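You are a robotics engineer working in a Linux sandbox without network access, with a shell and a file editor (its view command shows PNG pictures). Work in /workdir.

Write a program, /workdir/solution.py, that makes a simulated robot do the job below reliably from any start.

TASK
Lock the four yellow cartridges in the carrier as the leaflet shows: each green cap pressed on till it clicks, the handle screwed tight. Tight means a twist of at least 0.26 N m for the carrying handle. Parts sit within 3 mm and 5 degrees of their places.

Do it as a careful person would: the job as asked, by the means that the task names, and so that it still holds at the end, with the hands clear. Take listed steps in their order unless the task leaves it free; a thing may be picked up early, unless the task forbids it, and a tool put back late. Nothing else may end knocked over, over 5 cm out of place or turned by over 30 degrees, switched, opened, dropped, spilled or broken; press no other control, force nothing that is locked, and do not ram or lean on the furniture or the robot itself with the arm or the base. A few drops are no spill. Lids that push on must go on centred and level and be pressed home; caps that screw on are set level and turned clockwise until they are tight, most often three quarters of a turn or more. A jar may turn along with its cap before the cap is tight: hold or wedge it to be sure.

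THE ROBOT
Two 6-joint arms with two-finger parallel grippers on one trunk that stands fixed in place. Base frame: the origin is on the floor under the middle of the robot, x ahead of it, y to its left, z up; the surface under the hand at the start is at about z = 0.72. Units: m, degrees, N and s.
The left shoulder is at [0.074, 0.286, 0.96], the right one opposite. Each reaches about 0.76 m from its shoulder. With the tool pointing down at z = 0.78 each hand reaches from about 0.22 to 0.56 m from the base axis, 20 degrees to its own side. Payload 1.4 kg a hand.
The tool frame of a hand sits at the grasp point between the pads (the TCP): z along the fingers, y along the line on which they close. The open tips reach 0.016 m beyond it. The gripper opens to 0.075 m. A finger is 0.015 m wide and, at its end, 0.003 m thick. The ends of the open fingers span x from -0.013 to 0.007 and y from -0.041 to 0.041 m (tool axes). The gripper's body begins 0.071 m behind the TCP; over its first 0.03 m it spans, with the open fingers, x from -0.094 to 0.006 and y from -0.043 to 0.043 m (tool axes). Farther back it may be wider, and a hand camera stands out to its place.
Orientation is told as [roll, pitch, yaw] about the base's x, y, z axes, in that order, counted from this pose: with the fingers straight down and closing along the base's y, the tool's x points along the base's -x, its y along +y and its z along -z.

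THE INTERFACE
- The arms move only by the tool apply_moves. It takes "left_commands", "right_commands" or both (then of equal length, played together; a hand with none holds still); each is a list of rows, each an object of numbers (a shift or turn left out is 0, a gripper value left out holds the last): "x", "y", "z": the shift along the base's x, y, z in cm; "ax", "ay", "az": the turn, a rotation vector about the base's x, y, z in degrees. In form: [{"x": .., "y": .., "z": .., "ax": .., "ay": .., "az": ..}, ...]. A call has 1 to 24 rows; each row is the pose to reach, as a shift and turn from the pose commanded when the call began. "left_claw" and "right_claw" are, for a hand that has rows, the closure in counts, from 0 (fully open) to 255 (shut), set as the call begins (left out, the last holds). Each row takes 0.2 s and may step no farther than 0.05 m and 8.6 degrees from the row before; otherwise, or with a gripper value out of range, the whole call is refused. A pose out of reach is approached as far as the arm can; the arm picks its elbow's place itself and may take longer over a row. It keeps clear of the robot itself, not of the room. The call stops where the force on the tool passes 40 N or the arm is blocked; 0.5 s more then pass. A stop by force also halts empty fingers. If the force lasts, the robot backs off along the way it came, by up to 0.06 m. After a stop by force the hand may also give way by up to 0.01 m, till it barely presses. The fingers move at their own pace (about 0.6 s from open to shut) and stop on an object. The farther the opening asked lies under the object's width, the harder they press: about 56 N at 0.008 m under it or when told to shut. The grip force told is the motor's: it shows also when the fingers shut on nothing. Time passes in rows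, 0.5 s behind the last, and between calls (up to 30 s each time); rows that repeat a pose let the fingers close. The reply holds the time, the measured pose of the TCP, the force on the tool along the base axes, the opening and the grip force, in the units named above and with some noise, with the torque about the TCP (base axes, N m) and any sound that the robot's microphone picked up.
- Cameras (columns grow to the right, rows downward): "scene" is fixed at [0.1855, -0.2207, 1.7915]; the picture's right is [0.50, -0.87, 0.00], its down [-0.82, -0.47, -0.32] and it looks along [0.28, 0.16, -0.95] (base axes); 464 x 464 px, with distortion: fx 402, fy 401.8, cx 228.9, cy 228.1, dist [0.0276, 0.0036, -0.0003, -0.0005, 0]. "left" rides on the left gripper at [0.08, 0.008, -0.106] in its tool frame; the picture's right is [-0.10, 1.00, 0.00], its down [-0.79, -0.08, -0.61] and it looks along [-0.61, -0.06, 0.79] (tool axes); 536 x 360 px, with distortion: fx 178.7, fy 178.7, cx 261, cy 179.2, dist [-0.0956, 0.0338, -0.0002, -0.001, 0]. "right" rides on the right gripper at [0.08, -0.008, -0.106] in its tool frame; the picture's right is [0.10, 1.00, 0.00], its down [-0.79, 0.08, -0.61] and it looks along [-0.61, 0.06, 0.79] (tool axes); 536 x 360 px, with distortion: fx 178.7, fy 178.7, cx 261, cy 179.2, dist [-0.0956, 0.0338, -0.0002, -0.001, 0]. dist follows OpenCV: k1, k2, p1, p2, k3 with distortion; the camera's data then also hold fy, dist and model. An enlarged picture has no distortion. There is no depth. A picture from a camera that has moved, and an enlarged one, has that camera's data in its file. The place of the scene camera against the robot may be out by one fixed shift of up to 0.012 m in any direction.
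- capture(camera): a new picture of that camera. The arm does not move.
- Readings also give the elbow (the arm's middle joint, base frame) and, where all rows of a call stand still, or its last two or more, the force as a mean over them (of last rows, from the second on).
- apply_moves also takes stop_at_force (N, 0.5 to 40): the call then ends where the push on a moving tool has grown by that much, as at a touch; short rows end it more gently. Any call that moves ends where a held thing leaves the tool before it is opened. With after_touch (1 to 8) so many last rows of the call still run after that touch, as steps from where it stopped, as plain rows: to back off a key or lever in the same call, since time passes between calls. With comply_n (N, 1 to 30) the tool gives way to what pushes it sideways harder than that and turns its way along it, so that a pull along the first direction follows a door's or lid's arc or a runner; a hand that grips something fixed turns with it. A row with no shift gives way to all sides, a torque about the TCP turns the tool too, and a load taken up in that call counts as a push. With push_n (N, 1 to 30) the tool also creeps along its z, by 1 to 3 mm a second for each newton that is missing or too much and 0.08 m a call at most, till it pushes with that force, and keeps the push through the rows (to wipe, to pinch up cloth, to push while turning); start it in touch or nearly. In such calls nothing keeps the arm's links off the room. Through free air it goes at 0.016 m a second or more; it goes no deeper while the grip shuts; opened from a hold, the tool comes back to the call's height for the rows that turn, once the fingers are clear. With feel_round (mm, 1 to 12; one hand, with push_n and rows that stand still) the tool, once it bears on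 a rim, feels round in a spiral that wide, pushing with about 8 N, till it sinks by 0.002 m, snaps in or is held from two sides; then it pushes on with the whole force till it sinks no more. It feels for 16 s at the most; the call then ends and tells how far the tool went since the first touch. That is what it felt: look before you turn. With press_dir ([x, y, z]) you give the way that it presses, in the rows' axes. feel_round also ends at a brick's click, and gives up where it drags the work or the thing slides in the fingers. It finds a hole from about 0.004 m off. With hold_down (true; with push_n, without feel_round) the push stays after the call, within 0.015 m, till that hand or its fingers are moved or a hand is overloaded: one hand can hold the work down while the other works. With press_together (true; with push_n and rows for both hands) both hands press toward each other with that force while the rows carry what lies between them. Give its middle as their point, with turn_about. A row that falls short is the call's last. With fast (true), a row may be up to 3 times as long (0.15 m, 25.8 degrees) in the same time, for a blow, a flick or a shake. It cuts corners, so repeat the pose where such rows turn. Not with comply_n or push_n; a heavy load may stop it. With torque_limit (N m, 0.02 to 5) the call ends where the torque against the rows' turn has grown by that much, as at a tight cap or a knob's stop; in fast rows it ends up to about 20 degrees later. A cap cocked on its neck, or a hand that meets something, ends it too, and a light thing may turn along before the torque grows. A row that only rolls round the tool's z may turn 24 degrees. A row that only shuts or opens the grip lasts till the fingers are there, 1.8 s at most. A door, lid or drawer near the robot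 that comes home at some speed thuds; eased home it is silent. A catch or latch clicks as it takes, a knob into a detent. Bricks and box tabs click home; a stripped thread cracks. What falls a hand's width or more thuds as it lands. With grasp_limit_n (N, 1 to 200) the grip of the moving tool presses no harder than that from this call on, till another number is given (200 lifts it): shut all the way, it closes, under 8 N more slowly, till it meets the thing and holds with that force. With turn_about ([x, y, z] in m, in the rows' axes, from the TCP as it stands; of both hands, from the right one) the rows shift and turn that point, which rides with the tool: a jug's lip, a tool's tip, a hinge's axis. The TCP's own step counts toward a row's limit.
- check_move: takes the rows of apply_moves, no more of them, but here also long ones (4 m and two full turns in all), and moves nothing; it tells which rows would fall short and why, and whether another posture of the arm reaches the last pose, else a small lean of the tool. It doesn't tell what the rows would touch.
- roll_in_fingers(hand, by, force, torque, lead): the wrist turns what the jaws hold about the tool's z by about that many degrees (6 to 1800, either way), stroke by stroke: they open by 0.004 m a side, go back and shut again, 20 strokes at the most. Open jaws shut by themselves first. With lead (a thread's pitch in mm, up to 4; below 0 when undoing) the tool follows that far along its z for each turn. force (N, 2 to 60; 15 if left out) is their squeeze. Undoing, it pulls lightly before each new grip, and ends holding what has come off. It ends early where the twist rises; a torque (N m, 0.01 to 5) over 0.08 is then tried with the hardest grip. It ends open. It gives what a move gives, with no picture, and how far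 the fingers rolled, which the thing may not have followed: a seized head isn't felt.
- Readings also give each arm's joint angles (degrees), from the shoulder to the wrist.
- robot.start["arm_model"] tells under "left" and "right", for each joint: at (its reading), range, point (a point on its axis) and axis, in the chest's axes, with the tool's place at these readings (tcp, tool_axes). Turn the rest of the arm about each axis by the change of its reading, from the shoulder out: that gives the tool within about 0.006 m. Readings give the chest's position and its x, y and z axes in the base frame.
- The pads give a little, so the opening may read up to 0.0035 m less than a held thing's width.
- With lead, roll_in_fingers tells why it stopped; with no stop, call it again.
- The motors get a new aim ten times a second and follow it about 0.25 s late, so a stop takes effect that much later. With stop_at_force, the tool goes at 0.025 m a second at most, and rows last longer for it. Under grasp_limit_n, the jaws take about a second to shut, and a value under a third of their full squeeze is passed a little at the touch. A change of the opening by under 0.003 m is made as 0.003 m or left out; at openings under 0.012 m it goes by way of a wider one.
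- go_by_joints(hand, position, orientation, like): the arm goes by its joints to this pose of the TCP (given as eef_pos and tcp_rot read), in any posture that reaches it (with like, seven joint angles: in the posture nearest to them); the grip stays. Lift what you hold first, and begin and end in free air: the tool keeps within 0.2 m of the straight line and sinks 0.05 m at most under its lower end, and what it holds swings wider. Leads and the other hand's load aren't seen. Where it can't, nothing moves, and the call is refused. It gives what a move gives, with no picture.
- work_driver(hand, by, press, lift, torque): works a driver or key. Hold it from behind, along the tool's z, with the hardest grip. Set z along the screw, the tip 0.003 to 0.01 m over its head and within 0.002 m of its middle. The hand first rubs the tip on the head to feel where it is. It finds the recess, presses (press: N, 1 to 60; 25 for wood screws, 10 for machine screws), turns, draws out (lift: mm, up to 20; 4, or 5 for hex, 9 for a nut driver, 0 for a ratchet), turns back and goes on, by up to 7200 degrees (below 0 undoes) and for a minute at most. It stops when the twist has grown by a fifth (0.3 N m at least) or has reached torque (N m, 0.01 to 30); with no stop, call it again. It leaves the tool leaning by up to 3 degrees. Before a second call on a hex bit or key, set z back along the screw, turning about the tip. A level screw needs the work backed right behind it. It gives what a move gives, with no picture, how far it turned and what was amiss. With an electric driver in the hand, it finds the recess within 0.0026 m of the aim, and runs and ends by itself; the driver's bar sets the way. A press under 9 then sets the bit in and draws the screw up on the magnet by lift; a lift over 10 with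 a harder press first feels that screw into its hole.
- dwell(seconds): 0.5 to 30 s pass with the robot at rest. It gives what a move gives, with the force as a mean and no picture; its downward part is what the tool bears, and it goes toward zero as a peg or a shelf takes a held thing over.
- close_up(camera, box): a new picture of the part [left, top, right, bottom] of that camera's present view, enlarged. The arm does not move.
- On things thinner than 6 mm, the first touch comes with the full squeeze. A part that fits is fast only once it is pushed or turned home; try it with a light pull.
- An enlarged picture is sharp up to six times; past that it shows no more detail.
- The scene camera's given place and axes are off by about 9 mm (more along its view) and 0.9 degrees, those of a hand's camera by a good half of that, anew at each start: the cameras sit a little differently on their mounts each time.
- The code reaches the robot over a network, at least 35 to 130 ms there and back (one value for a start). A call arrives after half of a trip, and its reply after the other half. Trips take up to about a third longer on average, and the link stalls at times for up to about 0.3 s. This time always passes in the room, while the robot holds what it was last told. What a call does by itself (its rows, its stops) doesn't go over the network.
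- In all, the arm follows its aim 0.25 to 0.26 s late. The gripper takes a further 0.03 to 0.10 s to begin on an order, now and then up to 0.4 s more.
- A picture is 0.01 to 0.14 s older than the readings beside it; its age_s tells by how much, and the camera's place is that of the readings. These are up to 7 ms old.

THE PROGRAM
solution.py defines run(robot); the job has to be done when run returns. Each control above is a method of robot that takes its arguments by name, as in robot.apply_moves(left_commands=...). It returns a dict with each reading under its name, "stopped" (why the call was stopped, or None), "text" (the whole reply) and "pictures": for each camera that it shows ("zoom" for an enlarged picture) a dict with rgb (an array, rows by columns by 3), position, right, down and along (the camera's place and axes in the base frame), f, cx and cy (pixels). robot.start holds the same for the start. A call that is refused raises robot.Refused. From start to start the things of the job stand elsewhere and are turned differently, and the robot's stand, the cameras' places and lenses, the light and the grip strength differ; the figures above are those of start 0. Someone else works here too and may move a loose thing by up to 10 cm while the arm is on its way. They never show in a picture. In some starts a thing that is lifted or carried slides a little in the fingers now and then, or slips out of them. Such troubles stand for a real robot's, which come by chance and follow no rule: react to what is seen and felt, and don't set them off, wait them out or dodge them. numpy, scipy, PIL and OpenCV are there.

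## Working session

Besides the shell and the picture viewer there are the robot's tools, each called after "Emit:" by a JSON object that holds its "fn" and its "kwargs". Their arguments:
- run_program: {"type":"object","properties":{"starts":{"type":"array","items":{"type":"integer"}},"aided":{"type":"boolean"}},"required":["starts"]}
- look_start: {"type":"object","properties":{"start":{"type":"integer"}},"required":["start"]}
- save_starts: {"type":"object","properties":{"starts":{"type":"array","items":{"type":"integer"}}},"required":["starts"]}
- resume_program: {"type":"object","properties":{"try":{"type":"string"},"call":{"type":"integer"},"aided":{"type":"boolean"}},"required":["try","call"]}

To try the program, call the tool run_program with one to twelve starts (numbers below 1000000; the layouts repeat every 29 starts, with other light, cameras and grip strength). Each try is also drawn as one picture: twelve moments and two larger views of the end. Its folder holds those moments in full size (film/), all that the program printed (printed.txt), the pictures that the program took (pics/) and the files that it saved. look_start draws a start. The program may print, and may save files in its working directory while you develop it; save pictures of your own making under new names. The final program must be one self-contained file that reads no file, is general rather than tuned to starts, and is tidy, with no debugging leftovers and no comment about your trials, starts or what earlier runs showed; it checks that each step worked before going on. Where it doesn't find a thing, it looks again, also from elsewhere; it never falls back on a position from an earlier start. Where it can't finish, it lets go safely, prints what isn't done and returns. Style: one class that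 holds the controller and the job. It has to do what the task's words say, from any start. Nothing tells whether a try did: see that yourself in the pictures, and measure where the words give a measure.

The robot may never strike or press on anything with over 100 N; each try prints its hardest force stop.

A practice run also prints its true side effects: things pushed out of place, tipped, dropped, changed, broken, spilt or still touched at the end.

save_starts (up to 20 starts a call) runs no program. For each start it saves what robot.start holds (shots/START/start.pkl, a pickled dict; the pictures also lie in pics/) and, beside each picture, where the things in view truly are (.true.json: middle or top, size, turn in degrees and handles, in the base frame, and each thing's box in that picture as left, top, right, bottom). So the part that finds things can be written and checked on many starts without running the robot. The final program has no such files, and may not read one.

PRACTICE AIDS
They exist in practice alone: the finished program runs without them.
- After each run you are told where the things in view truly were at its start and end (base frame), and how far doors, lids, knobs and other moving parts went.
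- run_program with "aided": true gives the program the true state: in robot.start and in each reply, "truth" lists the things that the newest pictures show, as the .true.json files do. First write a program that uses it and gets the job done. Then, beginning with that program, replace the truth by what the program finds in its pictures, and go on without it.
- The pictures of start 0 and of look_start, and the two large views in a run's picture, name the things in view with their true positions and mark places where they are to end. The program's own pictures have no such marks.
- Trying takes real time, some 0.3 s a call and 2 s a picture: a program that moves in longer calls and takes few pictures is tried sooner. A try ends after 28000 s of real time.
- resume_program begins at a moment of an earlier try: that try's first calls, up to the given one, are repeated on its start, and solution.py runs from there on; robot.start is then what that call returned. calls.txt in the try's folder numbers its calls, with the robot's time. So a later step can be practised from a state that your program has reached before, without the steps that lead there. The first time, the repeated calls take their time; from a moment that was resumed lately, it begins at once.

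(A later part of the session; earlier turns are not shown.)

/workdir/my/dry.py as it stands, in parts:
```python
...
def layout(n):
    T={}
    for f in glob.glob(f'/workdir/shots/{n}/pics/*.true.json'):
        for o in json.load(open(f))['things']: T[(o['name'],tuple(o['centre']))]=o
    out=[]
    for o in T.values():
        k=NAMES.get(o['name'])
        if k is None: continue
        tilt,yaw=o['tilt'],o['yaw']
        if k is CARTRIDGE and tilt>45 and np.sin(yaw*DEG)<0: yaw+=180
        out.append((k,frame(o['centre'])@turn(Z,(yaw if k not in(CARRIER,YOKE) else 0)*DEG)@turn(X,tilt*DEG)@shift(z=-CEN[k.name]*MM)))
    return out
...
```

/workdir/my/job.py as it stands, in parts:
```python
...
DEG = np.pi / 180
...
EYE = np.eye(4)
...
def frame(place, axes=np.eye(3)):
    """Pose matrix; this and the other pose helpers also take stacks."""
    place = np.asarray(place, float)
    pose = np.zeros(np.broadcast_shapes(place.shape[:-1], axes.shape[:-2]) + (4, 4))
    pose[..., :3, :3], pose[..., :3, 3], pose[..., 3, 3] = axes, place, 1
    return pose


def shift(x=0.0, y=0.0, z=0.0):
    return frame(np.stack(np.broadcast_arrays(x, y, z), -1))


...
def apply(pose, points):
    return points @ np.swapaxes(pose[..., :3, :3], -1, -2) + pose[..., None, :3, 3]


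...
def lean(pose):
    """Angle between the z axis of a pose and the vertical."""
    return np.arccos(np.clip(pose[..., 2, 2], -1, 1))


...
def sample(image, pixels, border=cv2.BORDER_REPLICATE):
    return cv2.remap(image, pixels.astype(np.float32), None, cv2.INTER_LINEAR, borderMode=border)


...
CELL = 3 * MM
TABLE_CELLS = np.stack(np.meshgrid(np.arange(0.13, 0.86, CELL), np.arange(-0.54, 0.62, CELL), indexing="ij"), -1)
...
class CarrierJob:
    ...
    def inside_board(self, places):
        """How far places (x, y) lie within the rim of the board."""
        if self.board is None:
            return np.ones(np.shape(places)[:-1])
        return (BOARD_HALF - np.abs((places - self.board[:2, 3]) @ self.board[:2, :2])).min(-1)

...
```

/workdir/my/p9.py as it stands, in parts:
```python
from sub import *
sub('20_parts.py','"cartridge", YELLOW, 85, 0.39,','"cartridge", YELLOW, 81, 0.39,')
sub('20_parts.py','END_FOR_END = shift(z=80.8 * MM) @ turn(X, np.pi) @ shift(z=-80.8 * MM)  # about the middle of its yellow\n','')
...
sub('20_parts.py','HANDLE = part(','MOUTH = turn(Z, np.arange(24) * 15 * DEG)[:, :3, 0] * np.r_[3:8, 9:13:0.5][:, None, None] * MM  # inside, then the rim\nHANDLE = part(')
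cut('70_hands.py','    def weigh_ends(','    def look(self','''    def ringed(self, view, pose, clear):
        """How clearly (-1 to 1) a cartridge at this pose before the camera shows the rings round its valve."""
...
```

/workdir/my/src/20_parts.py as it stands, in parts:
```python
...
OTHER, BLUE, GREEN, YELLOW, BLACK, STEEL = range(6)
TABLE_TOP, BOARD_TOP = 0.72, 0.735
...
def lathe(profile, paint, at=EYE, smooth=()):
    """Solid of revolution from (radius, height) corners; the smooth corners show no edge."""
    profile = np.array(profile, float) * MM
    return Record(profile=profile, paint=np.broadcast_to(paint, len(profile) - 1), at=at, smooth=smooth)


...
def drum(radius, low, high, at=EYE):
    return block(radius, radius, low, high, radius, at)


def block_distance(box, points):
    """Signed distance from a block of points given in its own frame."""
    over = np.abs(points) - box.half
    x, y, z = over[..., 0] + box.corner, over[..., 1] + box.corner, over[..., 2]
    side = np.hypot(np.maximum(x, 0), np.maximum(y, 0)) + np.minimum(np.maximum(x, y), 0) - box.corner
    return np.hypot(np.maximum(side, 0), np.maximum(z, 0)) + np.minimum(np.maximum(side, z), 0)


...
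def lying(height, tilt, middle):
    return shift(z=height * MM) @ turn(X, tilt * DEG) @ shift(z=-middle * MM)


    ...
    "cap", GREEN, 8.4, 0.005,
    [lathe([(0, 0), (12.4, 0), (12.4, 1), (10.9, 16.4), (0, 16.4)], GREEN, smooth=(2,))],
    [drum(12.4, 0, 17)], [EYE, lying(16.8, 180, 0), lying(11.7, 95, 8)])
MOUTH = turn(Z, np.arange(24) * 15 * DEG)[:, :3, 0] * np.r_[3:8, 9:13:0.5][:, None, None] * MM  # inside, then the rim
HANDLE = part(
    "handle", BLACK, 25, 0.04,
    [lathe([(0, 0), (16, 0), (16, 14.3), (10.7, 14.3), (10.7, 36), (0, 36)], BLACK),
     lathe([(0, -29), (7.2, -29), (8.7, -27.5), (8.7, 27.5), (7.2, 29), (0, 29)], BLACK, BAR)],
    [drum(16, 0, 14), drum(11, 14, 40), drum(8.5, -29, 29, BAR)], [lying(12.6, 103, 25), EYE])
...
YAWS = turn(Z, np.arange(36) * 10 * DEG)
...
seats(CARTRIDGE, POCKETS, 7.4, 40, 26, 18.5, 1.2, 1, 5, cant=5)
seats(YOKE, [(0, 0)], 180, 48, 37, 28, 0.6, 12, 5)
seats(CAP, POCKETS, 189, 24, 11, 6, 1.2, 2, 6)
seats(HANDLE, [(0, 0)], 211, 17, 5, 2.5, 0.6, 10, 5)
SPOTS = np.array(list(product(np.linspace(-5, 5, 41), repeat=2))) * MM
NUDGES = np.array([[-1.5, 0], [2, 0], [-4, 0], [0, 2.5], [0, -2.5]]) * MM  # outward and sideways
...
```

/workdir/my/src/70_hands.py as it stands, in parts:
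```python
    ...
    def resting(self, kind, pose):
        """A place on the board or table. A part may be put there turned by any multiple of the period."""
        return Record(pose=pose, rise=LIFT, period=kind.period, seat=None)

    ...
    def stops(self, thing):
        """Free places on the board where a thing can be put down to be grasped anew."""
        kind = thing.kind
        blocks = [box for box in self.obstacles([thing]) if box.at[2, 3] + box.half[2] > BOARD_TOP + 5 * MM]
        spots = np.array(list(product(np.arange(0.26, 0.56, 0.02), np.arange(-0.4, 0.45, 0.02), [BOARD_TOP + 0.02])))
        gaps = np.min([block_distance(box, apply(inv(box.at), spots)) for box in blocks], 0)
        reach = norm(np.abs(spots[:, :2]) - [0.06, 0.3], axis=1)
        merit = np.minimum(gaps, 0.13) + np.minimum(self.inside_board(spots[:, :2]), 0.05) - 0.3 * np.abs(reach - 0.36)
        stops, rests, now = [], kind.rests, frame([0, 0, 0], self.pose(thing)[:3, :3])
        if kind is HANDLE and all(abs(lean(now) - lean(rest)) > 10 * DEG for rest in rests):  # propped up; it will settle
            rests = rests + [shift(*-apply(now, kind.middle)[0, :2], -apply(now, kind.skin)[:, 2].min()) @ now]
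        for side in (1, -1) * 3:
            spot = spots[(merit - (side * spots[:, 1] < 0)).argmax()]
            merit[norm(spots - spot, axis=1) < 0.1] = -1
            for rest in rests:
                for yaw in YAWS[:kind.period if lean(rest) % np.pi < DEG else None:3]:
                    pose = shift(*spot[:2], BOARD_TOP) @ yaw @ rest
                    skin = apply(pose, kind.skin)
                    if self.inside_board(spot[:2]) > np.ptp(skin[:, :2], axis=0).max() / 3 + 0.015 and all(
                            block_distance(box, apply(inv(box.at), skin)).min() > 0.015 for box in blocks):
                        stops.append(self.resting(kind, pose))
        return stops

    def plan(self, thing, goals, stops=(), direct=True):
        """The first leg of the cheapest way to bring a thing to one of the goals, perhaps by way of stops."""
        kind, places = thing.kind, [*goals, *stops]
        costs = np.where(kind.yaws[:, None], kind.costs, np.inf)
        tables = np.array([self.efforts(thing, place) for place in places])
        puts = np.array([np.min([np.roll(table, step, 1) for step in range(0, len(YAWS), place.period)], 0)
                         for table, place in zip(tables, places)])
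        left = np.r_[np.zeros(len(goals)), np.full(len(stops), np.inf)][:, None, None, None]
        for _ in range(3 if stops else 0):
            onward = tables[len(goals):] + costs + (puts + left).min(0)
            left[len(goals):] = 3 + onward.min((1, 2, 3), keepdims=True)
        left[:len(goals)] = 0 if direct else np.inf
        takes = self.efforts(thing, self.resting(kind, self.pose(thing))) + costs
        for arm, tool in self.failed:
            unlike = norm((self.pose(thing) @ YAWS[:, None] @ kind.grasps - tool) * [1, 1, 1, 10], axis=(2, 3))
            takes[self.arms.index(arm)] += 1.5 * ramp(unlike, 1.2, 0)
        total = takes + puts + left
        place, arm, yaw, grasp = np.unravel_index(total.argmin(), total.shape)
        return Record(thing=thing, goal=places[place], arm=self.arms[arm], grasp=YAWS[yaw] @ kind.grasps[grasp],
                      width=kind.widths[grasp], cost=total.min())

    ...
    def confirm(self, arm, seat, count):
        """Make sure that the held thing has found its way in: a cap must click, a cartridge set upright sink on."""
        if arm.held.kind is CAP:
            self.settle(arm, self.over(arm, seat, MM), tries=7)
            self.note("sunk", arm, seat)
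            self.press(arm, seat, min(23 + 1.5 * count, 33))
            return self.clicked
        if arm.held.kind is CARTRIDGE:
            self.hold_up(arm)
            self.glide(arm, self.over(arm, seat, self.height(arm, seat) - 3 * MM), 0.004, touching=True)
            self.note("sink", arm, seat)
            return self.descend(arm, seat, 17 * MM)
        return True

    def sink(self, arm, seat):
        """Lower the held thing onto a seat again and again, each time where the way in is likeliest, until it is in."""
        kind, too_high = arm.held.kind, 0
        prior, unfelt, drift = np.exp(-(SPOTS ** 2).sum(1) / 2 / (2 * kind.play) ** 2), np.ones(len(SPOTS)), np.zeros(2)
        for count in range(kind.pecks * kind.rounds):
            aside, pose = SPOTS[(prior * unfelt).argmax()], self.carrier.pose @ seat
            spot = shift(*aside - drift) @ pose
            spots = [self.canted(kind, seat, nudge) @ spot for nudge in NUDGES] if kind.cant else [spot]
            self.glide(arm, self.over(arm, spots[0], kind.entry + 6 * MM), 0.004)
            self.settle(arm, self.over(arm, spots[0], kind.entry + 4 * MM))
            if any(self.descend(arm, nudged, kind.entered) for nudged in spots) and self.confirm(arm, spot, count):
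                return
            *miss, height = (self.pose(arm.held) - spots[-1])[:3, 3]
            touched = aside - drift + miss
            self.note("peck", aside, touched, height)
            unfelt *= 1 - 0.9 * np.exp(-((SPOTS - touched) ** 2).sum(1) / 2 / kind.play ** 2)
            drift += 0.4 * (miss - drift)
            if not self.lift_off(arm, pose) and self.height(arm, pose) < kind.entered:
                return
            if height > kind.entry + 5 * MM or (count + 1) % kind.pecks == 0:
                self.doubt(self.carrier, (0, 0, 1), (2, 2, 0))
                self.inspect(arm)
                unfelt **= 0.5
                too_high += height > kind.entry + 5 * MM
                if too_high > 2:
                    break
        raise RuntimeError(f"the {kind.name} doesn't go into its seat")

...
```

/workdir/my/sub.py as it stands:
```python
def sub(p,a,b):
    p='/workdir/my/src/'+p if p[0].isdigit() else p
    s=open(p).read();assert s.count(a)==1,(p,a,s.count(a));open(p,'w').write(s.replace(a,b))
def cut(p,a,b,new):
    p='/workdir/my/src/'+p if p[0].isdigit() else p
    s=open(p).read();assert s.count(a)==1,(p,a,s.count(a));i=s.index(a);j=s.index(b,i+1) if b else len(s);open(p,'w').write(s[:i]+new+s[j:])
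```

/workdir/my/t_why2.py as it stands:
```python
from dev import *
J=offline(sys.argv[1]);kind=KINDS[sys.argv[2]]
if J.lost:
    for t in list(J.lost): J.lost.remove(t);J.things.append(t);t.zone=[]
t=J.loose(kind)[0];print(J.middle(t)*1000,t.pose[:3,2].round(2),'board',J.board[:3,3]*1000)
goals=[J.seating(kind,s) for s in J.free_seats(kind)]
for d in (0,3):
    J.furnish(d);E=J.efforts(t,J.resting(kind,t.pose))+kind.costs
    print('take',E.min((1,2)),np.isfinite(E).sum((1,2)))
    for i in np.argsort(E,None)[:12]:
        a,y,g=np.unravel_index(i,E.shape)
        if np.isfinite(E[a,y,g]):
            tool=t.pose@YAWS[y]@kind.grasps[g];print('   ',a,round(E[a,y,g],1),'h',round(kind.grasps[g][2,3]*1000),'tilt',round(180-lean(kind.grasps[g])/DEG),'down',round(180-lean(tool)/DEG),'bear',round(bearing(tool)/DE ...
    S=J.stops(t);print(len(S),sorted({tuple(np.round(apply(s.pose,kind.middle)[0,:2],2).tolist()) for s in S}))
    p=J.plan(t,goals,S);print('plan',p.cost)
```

```bash
cd /workdir/my; export OMP_NUM_THREADS=1; cat > t_mc.py <<'E'
import numpy as np
from itertools import product
S=np.array(list(product(np.linspace(-6,6,49),repeat=2)));r2=(S**2).sum(1)
def run(s0,grow,play,forget,pecks,rounds,sd,cap,rng):
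    un=np.ones(len(S));off=rng.normal(0,sd,2)
    for c in range(pecks*rounds):
        a=S[(np.exp(-r2/2/(s0+grow*c)**2)*un).argmax()];t=a+rng.normal(0,.9,2)
        if np.linalg.norm(t-off+rng.normal(0,.4,2))<cap: return c+1
        un*=1-.9*np.exp(-((S-t)**2).sum(1)/2/play**2)
        if (c+1)%pecks==0: un**=forget;off=off+rng.normal(0,.5,2)
    return 99
for p in [(1.2,0,.6,.5),(1.2,.1,.6,.5),(1.2,.1,.8,.5),(1.2,.1,.8,.7),(1.2,.05,.8,.7),(1.6,.04,.8,.8),(1.6,.08,.8,.7),(1.6,0,.8,1),(2,.05,1,.7),(2,0,1,.8)]:
    out=[]
    for sd in (1,2,3):
        rng=np.random.default_rng(0);n=np.array([run(*p,10,6,sd,1.2,rng) for _ in range(500)]);out.append(f'sd{sd}: mean {n[n<99].mean():.1f} fail {(n==99).mean():.3f}')
    print(f'{str(p):22s}',*out,sep=' | ')
E
python3 t_mc.py
```

```text
(1.2, 0, 0.6, 0.5)     | sd1: mean 4.3 fail 0.006 | sd2: mean 10.1 fail 0.178 | sd3: mean 15.4 fail 0.438
(1.2, 0.1, 0.6, 0.5)   | sd1: mean 3.9 fail 0.000 | sd2: mean 11.5 fail 0.072 | sd3: mean 17.6 fail 0.268
(1.2, 0.1, 0.8, 0.5)   | sd1: mean 4.3 fail 0.000 | sd2: mean 11.1 fail 0.032 | sd3: mean 17.3 fail 0.212
(1.2, 0.1, 0.8, 0.7)   | sd1: mean 4.6 fail 0.010 | sd2: mean 10.9 fail 0.030 | sd3: mean 18.1 fail 0.162
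(1.2, 0.05, 0.8, 0.7)  | sd1: mean 4.4 fail 0.004 | sd2: mean 12.4 fail 0.030 | sd3: mean 18.2 fail 0.204
(1.6, 0.04, 0.8, 0.8)  | sd1: mean 4.1 fail 0.000 | sd2: mean 10.6 fail 0.034 | sd3: mean 16.5 fail 0.160
(1.6, 0.08, 0.8, 0.7)  | sd1: mean 4.8 fail 0.010 | sd2: mean 10.9 fail 0.042 | sd3: mean 17.5 fail 0.166
(1.6, 0, 0.8, 1)       | sd1: mean 4.2 fail 0.002 | sd2: mean 10.3 fail 0.072 | sd3: mean 16.6 fail 0.238
(2, 0.05, 1, 0.7)      | sd1: mean 5.5 fail 0.014 | sd2: mean 11.0 fail 0.040 | sd3: mean 17.1 fail 0.152
(2, 0, 1, 0.8)         | sd1: mean 4.6 fail 0.000 | sd2: mean 9.3 fail 0.034 | sd3: mean 13.5 fail 0.188
```

```bash
cd /workdir/my; export OMP_NUM_THREADS=1; cat > p11.py <<'E'
from sub import *
cut('70_hands.py','''        spots = np.array(list(product(np.arange(0.26, 0.56''','''    def plan(self''','''        cells = TABLE_CELLS[::5, ::5]
        points = np.dstack([cells, np.full(cells.shape[:2], BOARD_TOP + 0.02)])
        gaps = np.min([block_distance(box, apply(inv(box.at), points)) for box in blocks], 0).astype(np.float32)
        spots = cells[(self.inside_board(cells) > 0.02) & (cells[..., 0] > 0.25)]
        stretch = np.abs(norm(np.abs(spots) - [0.06, 0.3], axis=1) - 0.36)
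        stops, rests, now = [], kind.rests, frame([0, 0, 0], self.pose(thing)[:3, :3])
        if kind is HANDLE and all(abs(lean(now) - lean(rest)) > 10 * DEG for rest in rests):  # propped up; it will settle
            rests = rests + [shift(*-apply(now, kind.middle)[0, :2], -apply(now, kind.skin)[:, 2].min()) @ now]
        for rest in rests:
            level = lean(rest) % np.pi < DEG
            for pose in YAWS[:kind.period if level else None:3] @ rest:
                skin = apply(pose, kind.skin)[:, :2]
                gap = sample(gaps, ((spots[:, None] + skin - cells[0, 0]) / (5 * CELL))[..., ::-1]).min(1)
                inside = self.inside_board(spots[:, None] + 0.6 * skin).min(1)
                merit = np.minimum(gap, 0.1) + np.minimum(inside, 0.05) - 0.3 * stretch
                merit[np.minimum(gap, inside) < 0.015] = -np.inf
                for side in (1, -1) * (3 if level else 2):
                    best = (merit - (side * spots[:, 1] < 0)).argmax()
                    if merit[best] > -np.inf:
                        stops.append(self.resting(kind, shift(*spots[best], BOARD_TOP) @ pose))
                        merit[norm(spots - spots[best], axis=1) < 0.1] = -np.inf
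        return stops

''')
sub('20_parts.py','[lathe([(0, 0), (12.4, 0), (12.4, 1), (10.9, 16.4), (0, 16.4)], GREEN, smooth=(2,))],\n    [drum(12.4, 0, 17)], [EYE, lying(16.8, 180, 0), lying(11.7, 95, 8)])',
 '[lathe([(0, 0), (12.5, 0), (12.5, 1), (11.1, 16.75), (0, 16.75)], GREEN, smooth=(2,))],\n    [drum(12.4, 0, 17)], [EYE, lying(17, 180, 0), lying(11.8, 95, 8)])')
sub('20_parts.py','''[(0, 0), (16, 0), (16, 14.3), (10.7, 14.3), (10.7, 36), (0, 36)]''','''[(0, 0), (15.75, 0), (15.75, 14.4), (10.85, 14.4), (10.85, 36), (0, 36)]''')
sub('20_parts.py','''[(0, -29), (7.2, -29), (8.7, -27.5), (8.7, 27.5), (7.2, 29), (0, 29)]''','''[(0, -28.85), (7.2, -28.85), (8.8, -27.2), (8.8, 27.2), (7.2, 28.85), (0, 28.85)]''')
sub('20_parts.py','180, 48, 37, 28, 0.6, 12, 5)','180, 48, 37, 28, 0.8, 12, 5)')
sub('20_parts.py','189, 24, 11, 6, 1.2, 2, 6)','189, 24, 11, 6, 0.8, 2, 6)')
sub('20_parts.py','211, 17, 5, 2.5, 0.6, 10, 5)','211, 17, 5, 2.5, 0.8, 10, 6)')
sub('20_parts.py','np.linspace(-5, 5, 41)','np.linspace(-6, 6, 49)')
sub('70_hands.py','''        kind, too_high = arm.held.kind, 0
        prior, unfelt, drift = np.exp(-(SPOTS ** 2).sum(1) / 2 / (2 * kind.play) ** 2), np.ones(len(SPOTS)), np.zeros(2)
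        for count in range(kind.pecks * kind.rounds):
''','''        kind, too_high, unfelt, drift = arm.held.kind, 0, np.ones(len(SPOTS)), np.zeros(2)
        for count in range(kind.pecks * kind.rounds):
            prior = np.exp(-(SPOTS ** 2).sum(1) / 2 / ((2 + count / 16) * kind.play) ** 2)
''')
sub('70_hands.py','unfelt **= 0.5','unfelt **= 0.7')
sub('70_hands.py','min(23 + 1.5 * count, 33)','min(23 + 3 * count, 36)')
E
python3 p11.py; python3 build.py; python3 t_why2.py /workdir/runs/038_start35/end.pkl cartridge | grep -v "^    0" | cut -c1-200; sed -i 's/if k is CARTRIDGE and tilt>45 and np.sin(yaw\*DEG)<0: yaw+=180/if k is CARTRIDGE and tilt>45 and np.sin(yaw*DEG)<0: yaw+=180/' dry.py; grep -n "def flip" -A2 dry.py
```

```text
1924 lines
[675.4 330.2 753. ] [ 1.  -0.1 -0. ] board [384.1 -37.6 734.9]
take [ 2. inf] [65  0]
54 [(0.27, -0.13), (0.28, -0.4), (0.28, -0.38), (0.28, -0.36), (0.28, -0.27), (0.28, -0.21), (0.28, -0.19), (0.28, 0.33), (0.29, 0.31), (0.29, 0.35), (0.3, -0.24), (0.3, 0.14), (0.3, 0.16), (0.3, 0.17
plan 8.428706969231094
take [ 2. inf] [71  0]
54 [(0.27, -0.13), (0.28, -0.4), (0.28, -0.38), (0.28, -0.36), (0.28, -0.27), (0.28, -0.21), (0.28, -0.19), (0.28, 0.33), (0.29, 0.31), (0.3, -0.24), (0.3, 0.14), (0.3, 0.16), (0.3, 0.17), (0.3, 0.28)
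plan 8.428706969231094
58:def flip(things):
59-    return [(k,frame(apply(p,k.middle)[0])@turn(Z,np.pi)@frame(-apply(p,k.middle)[0])@p if k is HANDLE else p) for k,p in things]
60-if __name__=='__main__':
```

```bash
cd /workdir; cat solution.py | head -50; ls my my/src; wc -l my/src/* my/job.py
```

```text
import sys; sys.path.insert(0,'/workdir/my')
from dev import *
def run(robot):
    J=Dev(robot)
    try: J.run()
    finally: J.save('end')
my:
__pycache__
a.png
b.png
ba.py
build.py
c.png
cams.py
cams5.pkl
cams8.pkl
colours.pkl
dev.py
dim.json
dim2.json
dims.py
dry.py
e1.py
e2.py
e3.py
e4.py
e5.py
e6.py
err.py
err2.py
job.py
kin0.py
lg.py
lib.py
mo.py
mont.py
ortho.py
p1.py
p10.py
p11.py
p2.py
p3.py
p4.py
p5.py
p6.py
p7.py
p8.py
p9.py
pick_survey.py
relook.py
run_all.py
sfm.py
sl.sh
sm.sh
src
src_v1
src_v2
src_v3
src_v4
src_v5
src_v6
sub.py
t_all_looks.py
t_bias.py
t_bias2.py
t_block.py
t_body.py
t_body2.py
t_c15.py
t_cap.py
t_col.py
t_col2.py
t_cov.py
t_crop.py
t_ends.py
t_find.py
t_h.py
t_h2.py
t_han.py
t_hard.py
t_hard2.py
t_hollow.py
t_hres.py
t_leaf.py
t_mc.py
t_order.py
t_plan.py
t_plat.py
t_plat2.py
t_plat3.py
t_r2.py
t_r3.py
t_raw.py
t_res.py
t_route.py
t_stiff.py
t_stroke.py
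t_w2.py
t_w3.py
t_w4.py
t_w5.py
t_w6.py
t_why.py
t_why2.py
t_wire.py
vis.py
x_body.py
x_yoke.py

my/src:
10_head.py
20_parts.py
30_vision.py
40_core.py
50_find.py
60_move.py
70_hands.py
80_job.py
   189 my/src/10_head.py
   159 my/src/20_parts.py
   245 my/src/30_vision.py
   228 my/src/40_core.py
   171 my/src/50_find.py
   205 my/src/60_move.py
   398 my/src/70_hands.py
   329 my/src/80_job.py
  1924 my/job.py
  3848 total
```

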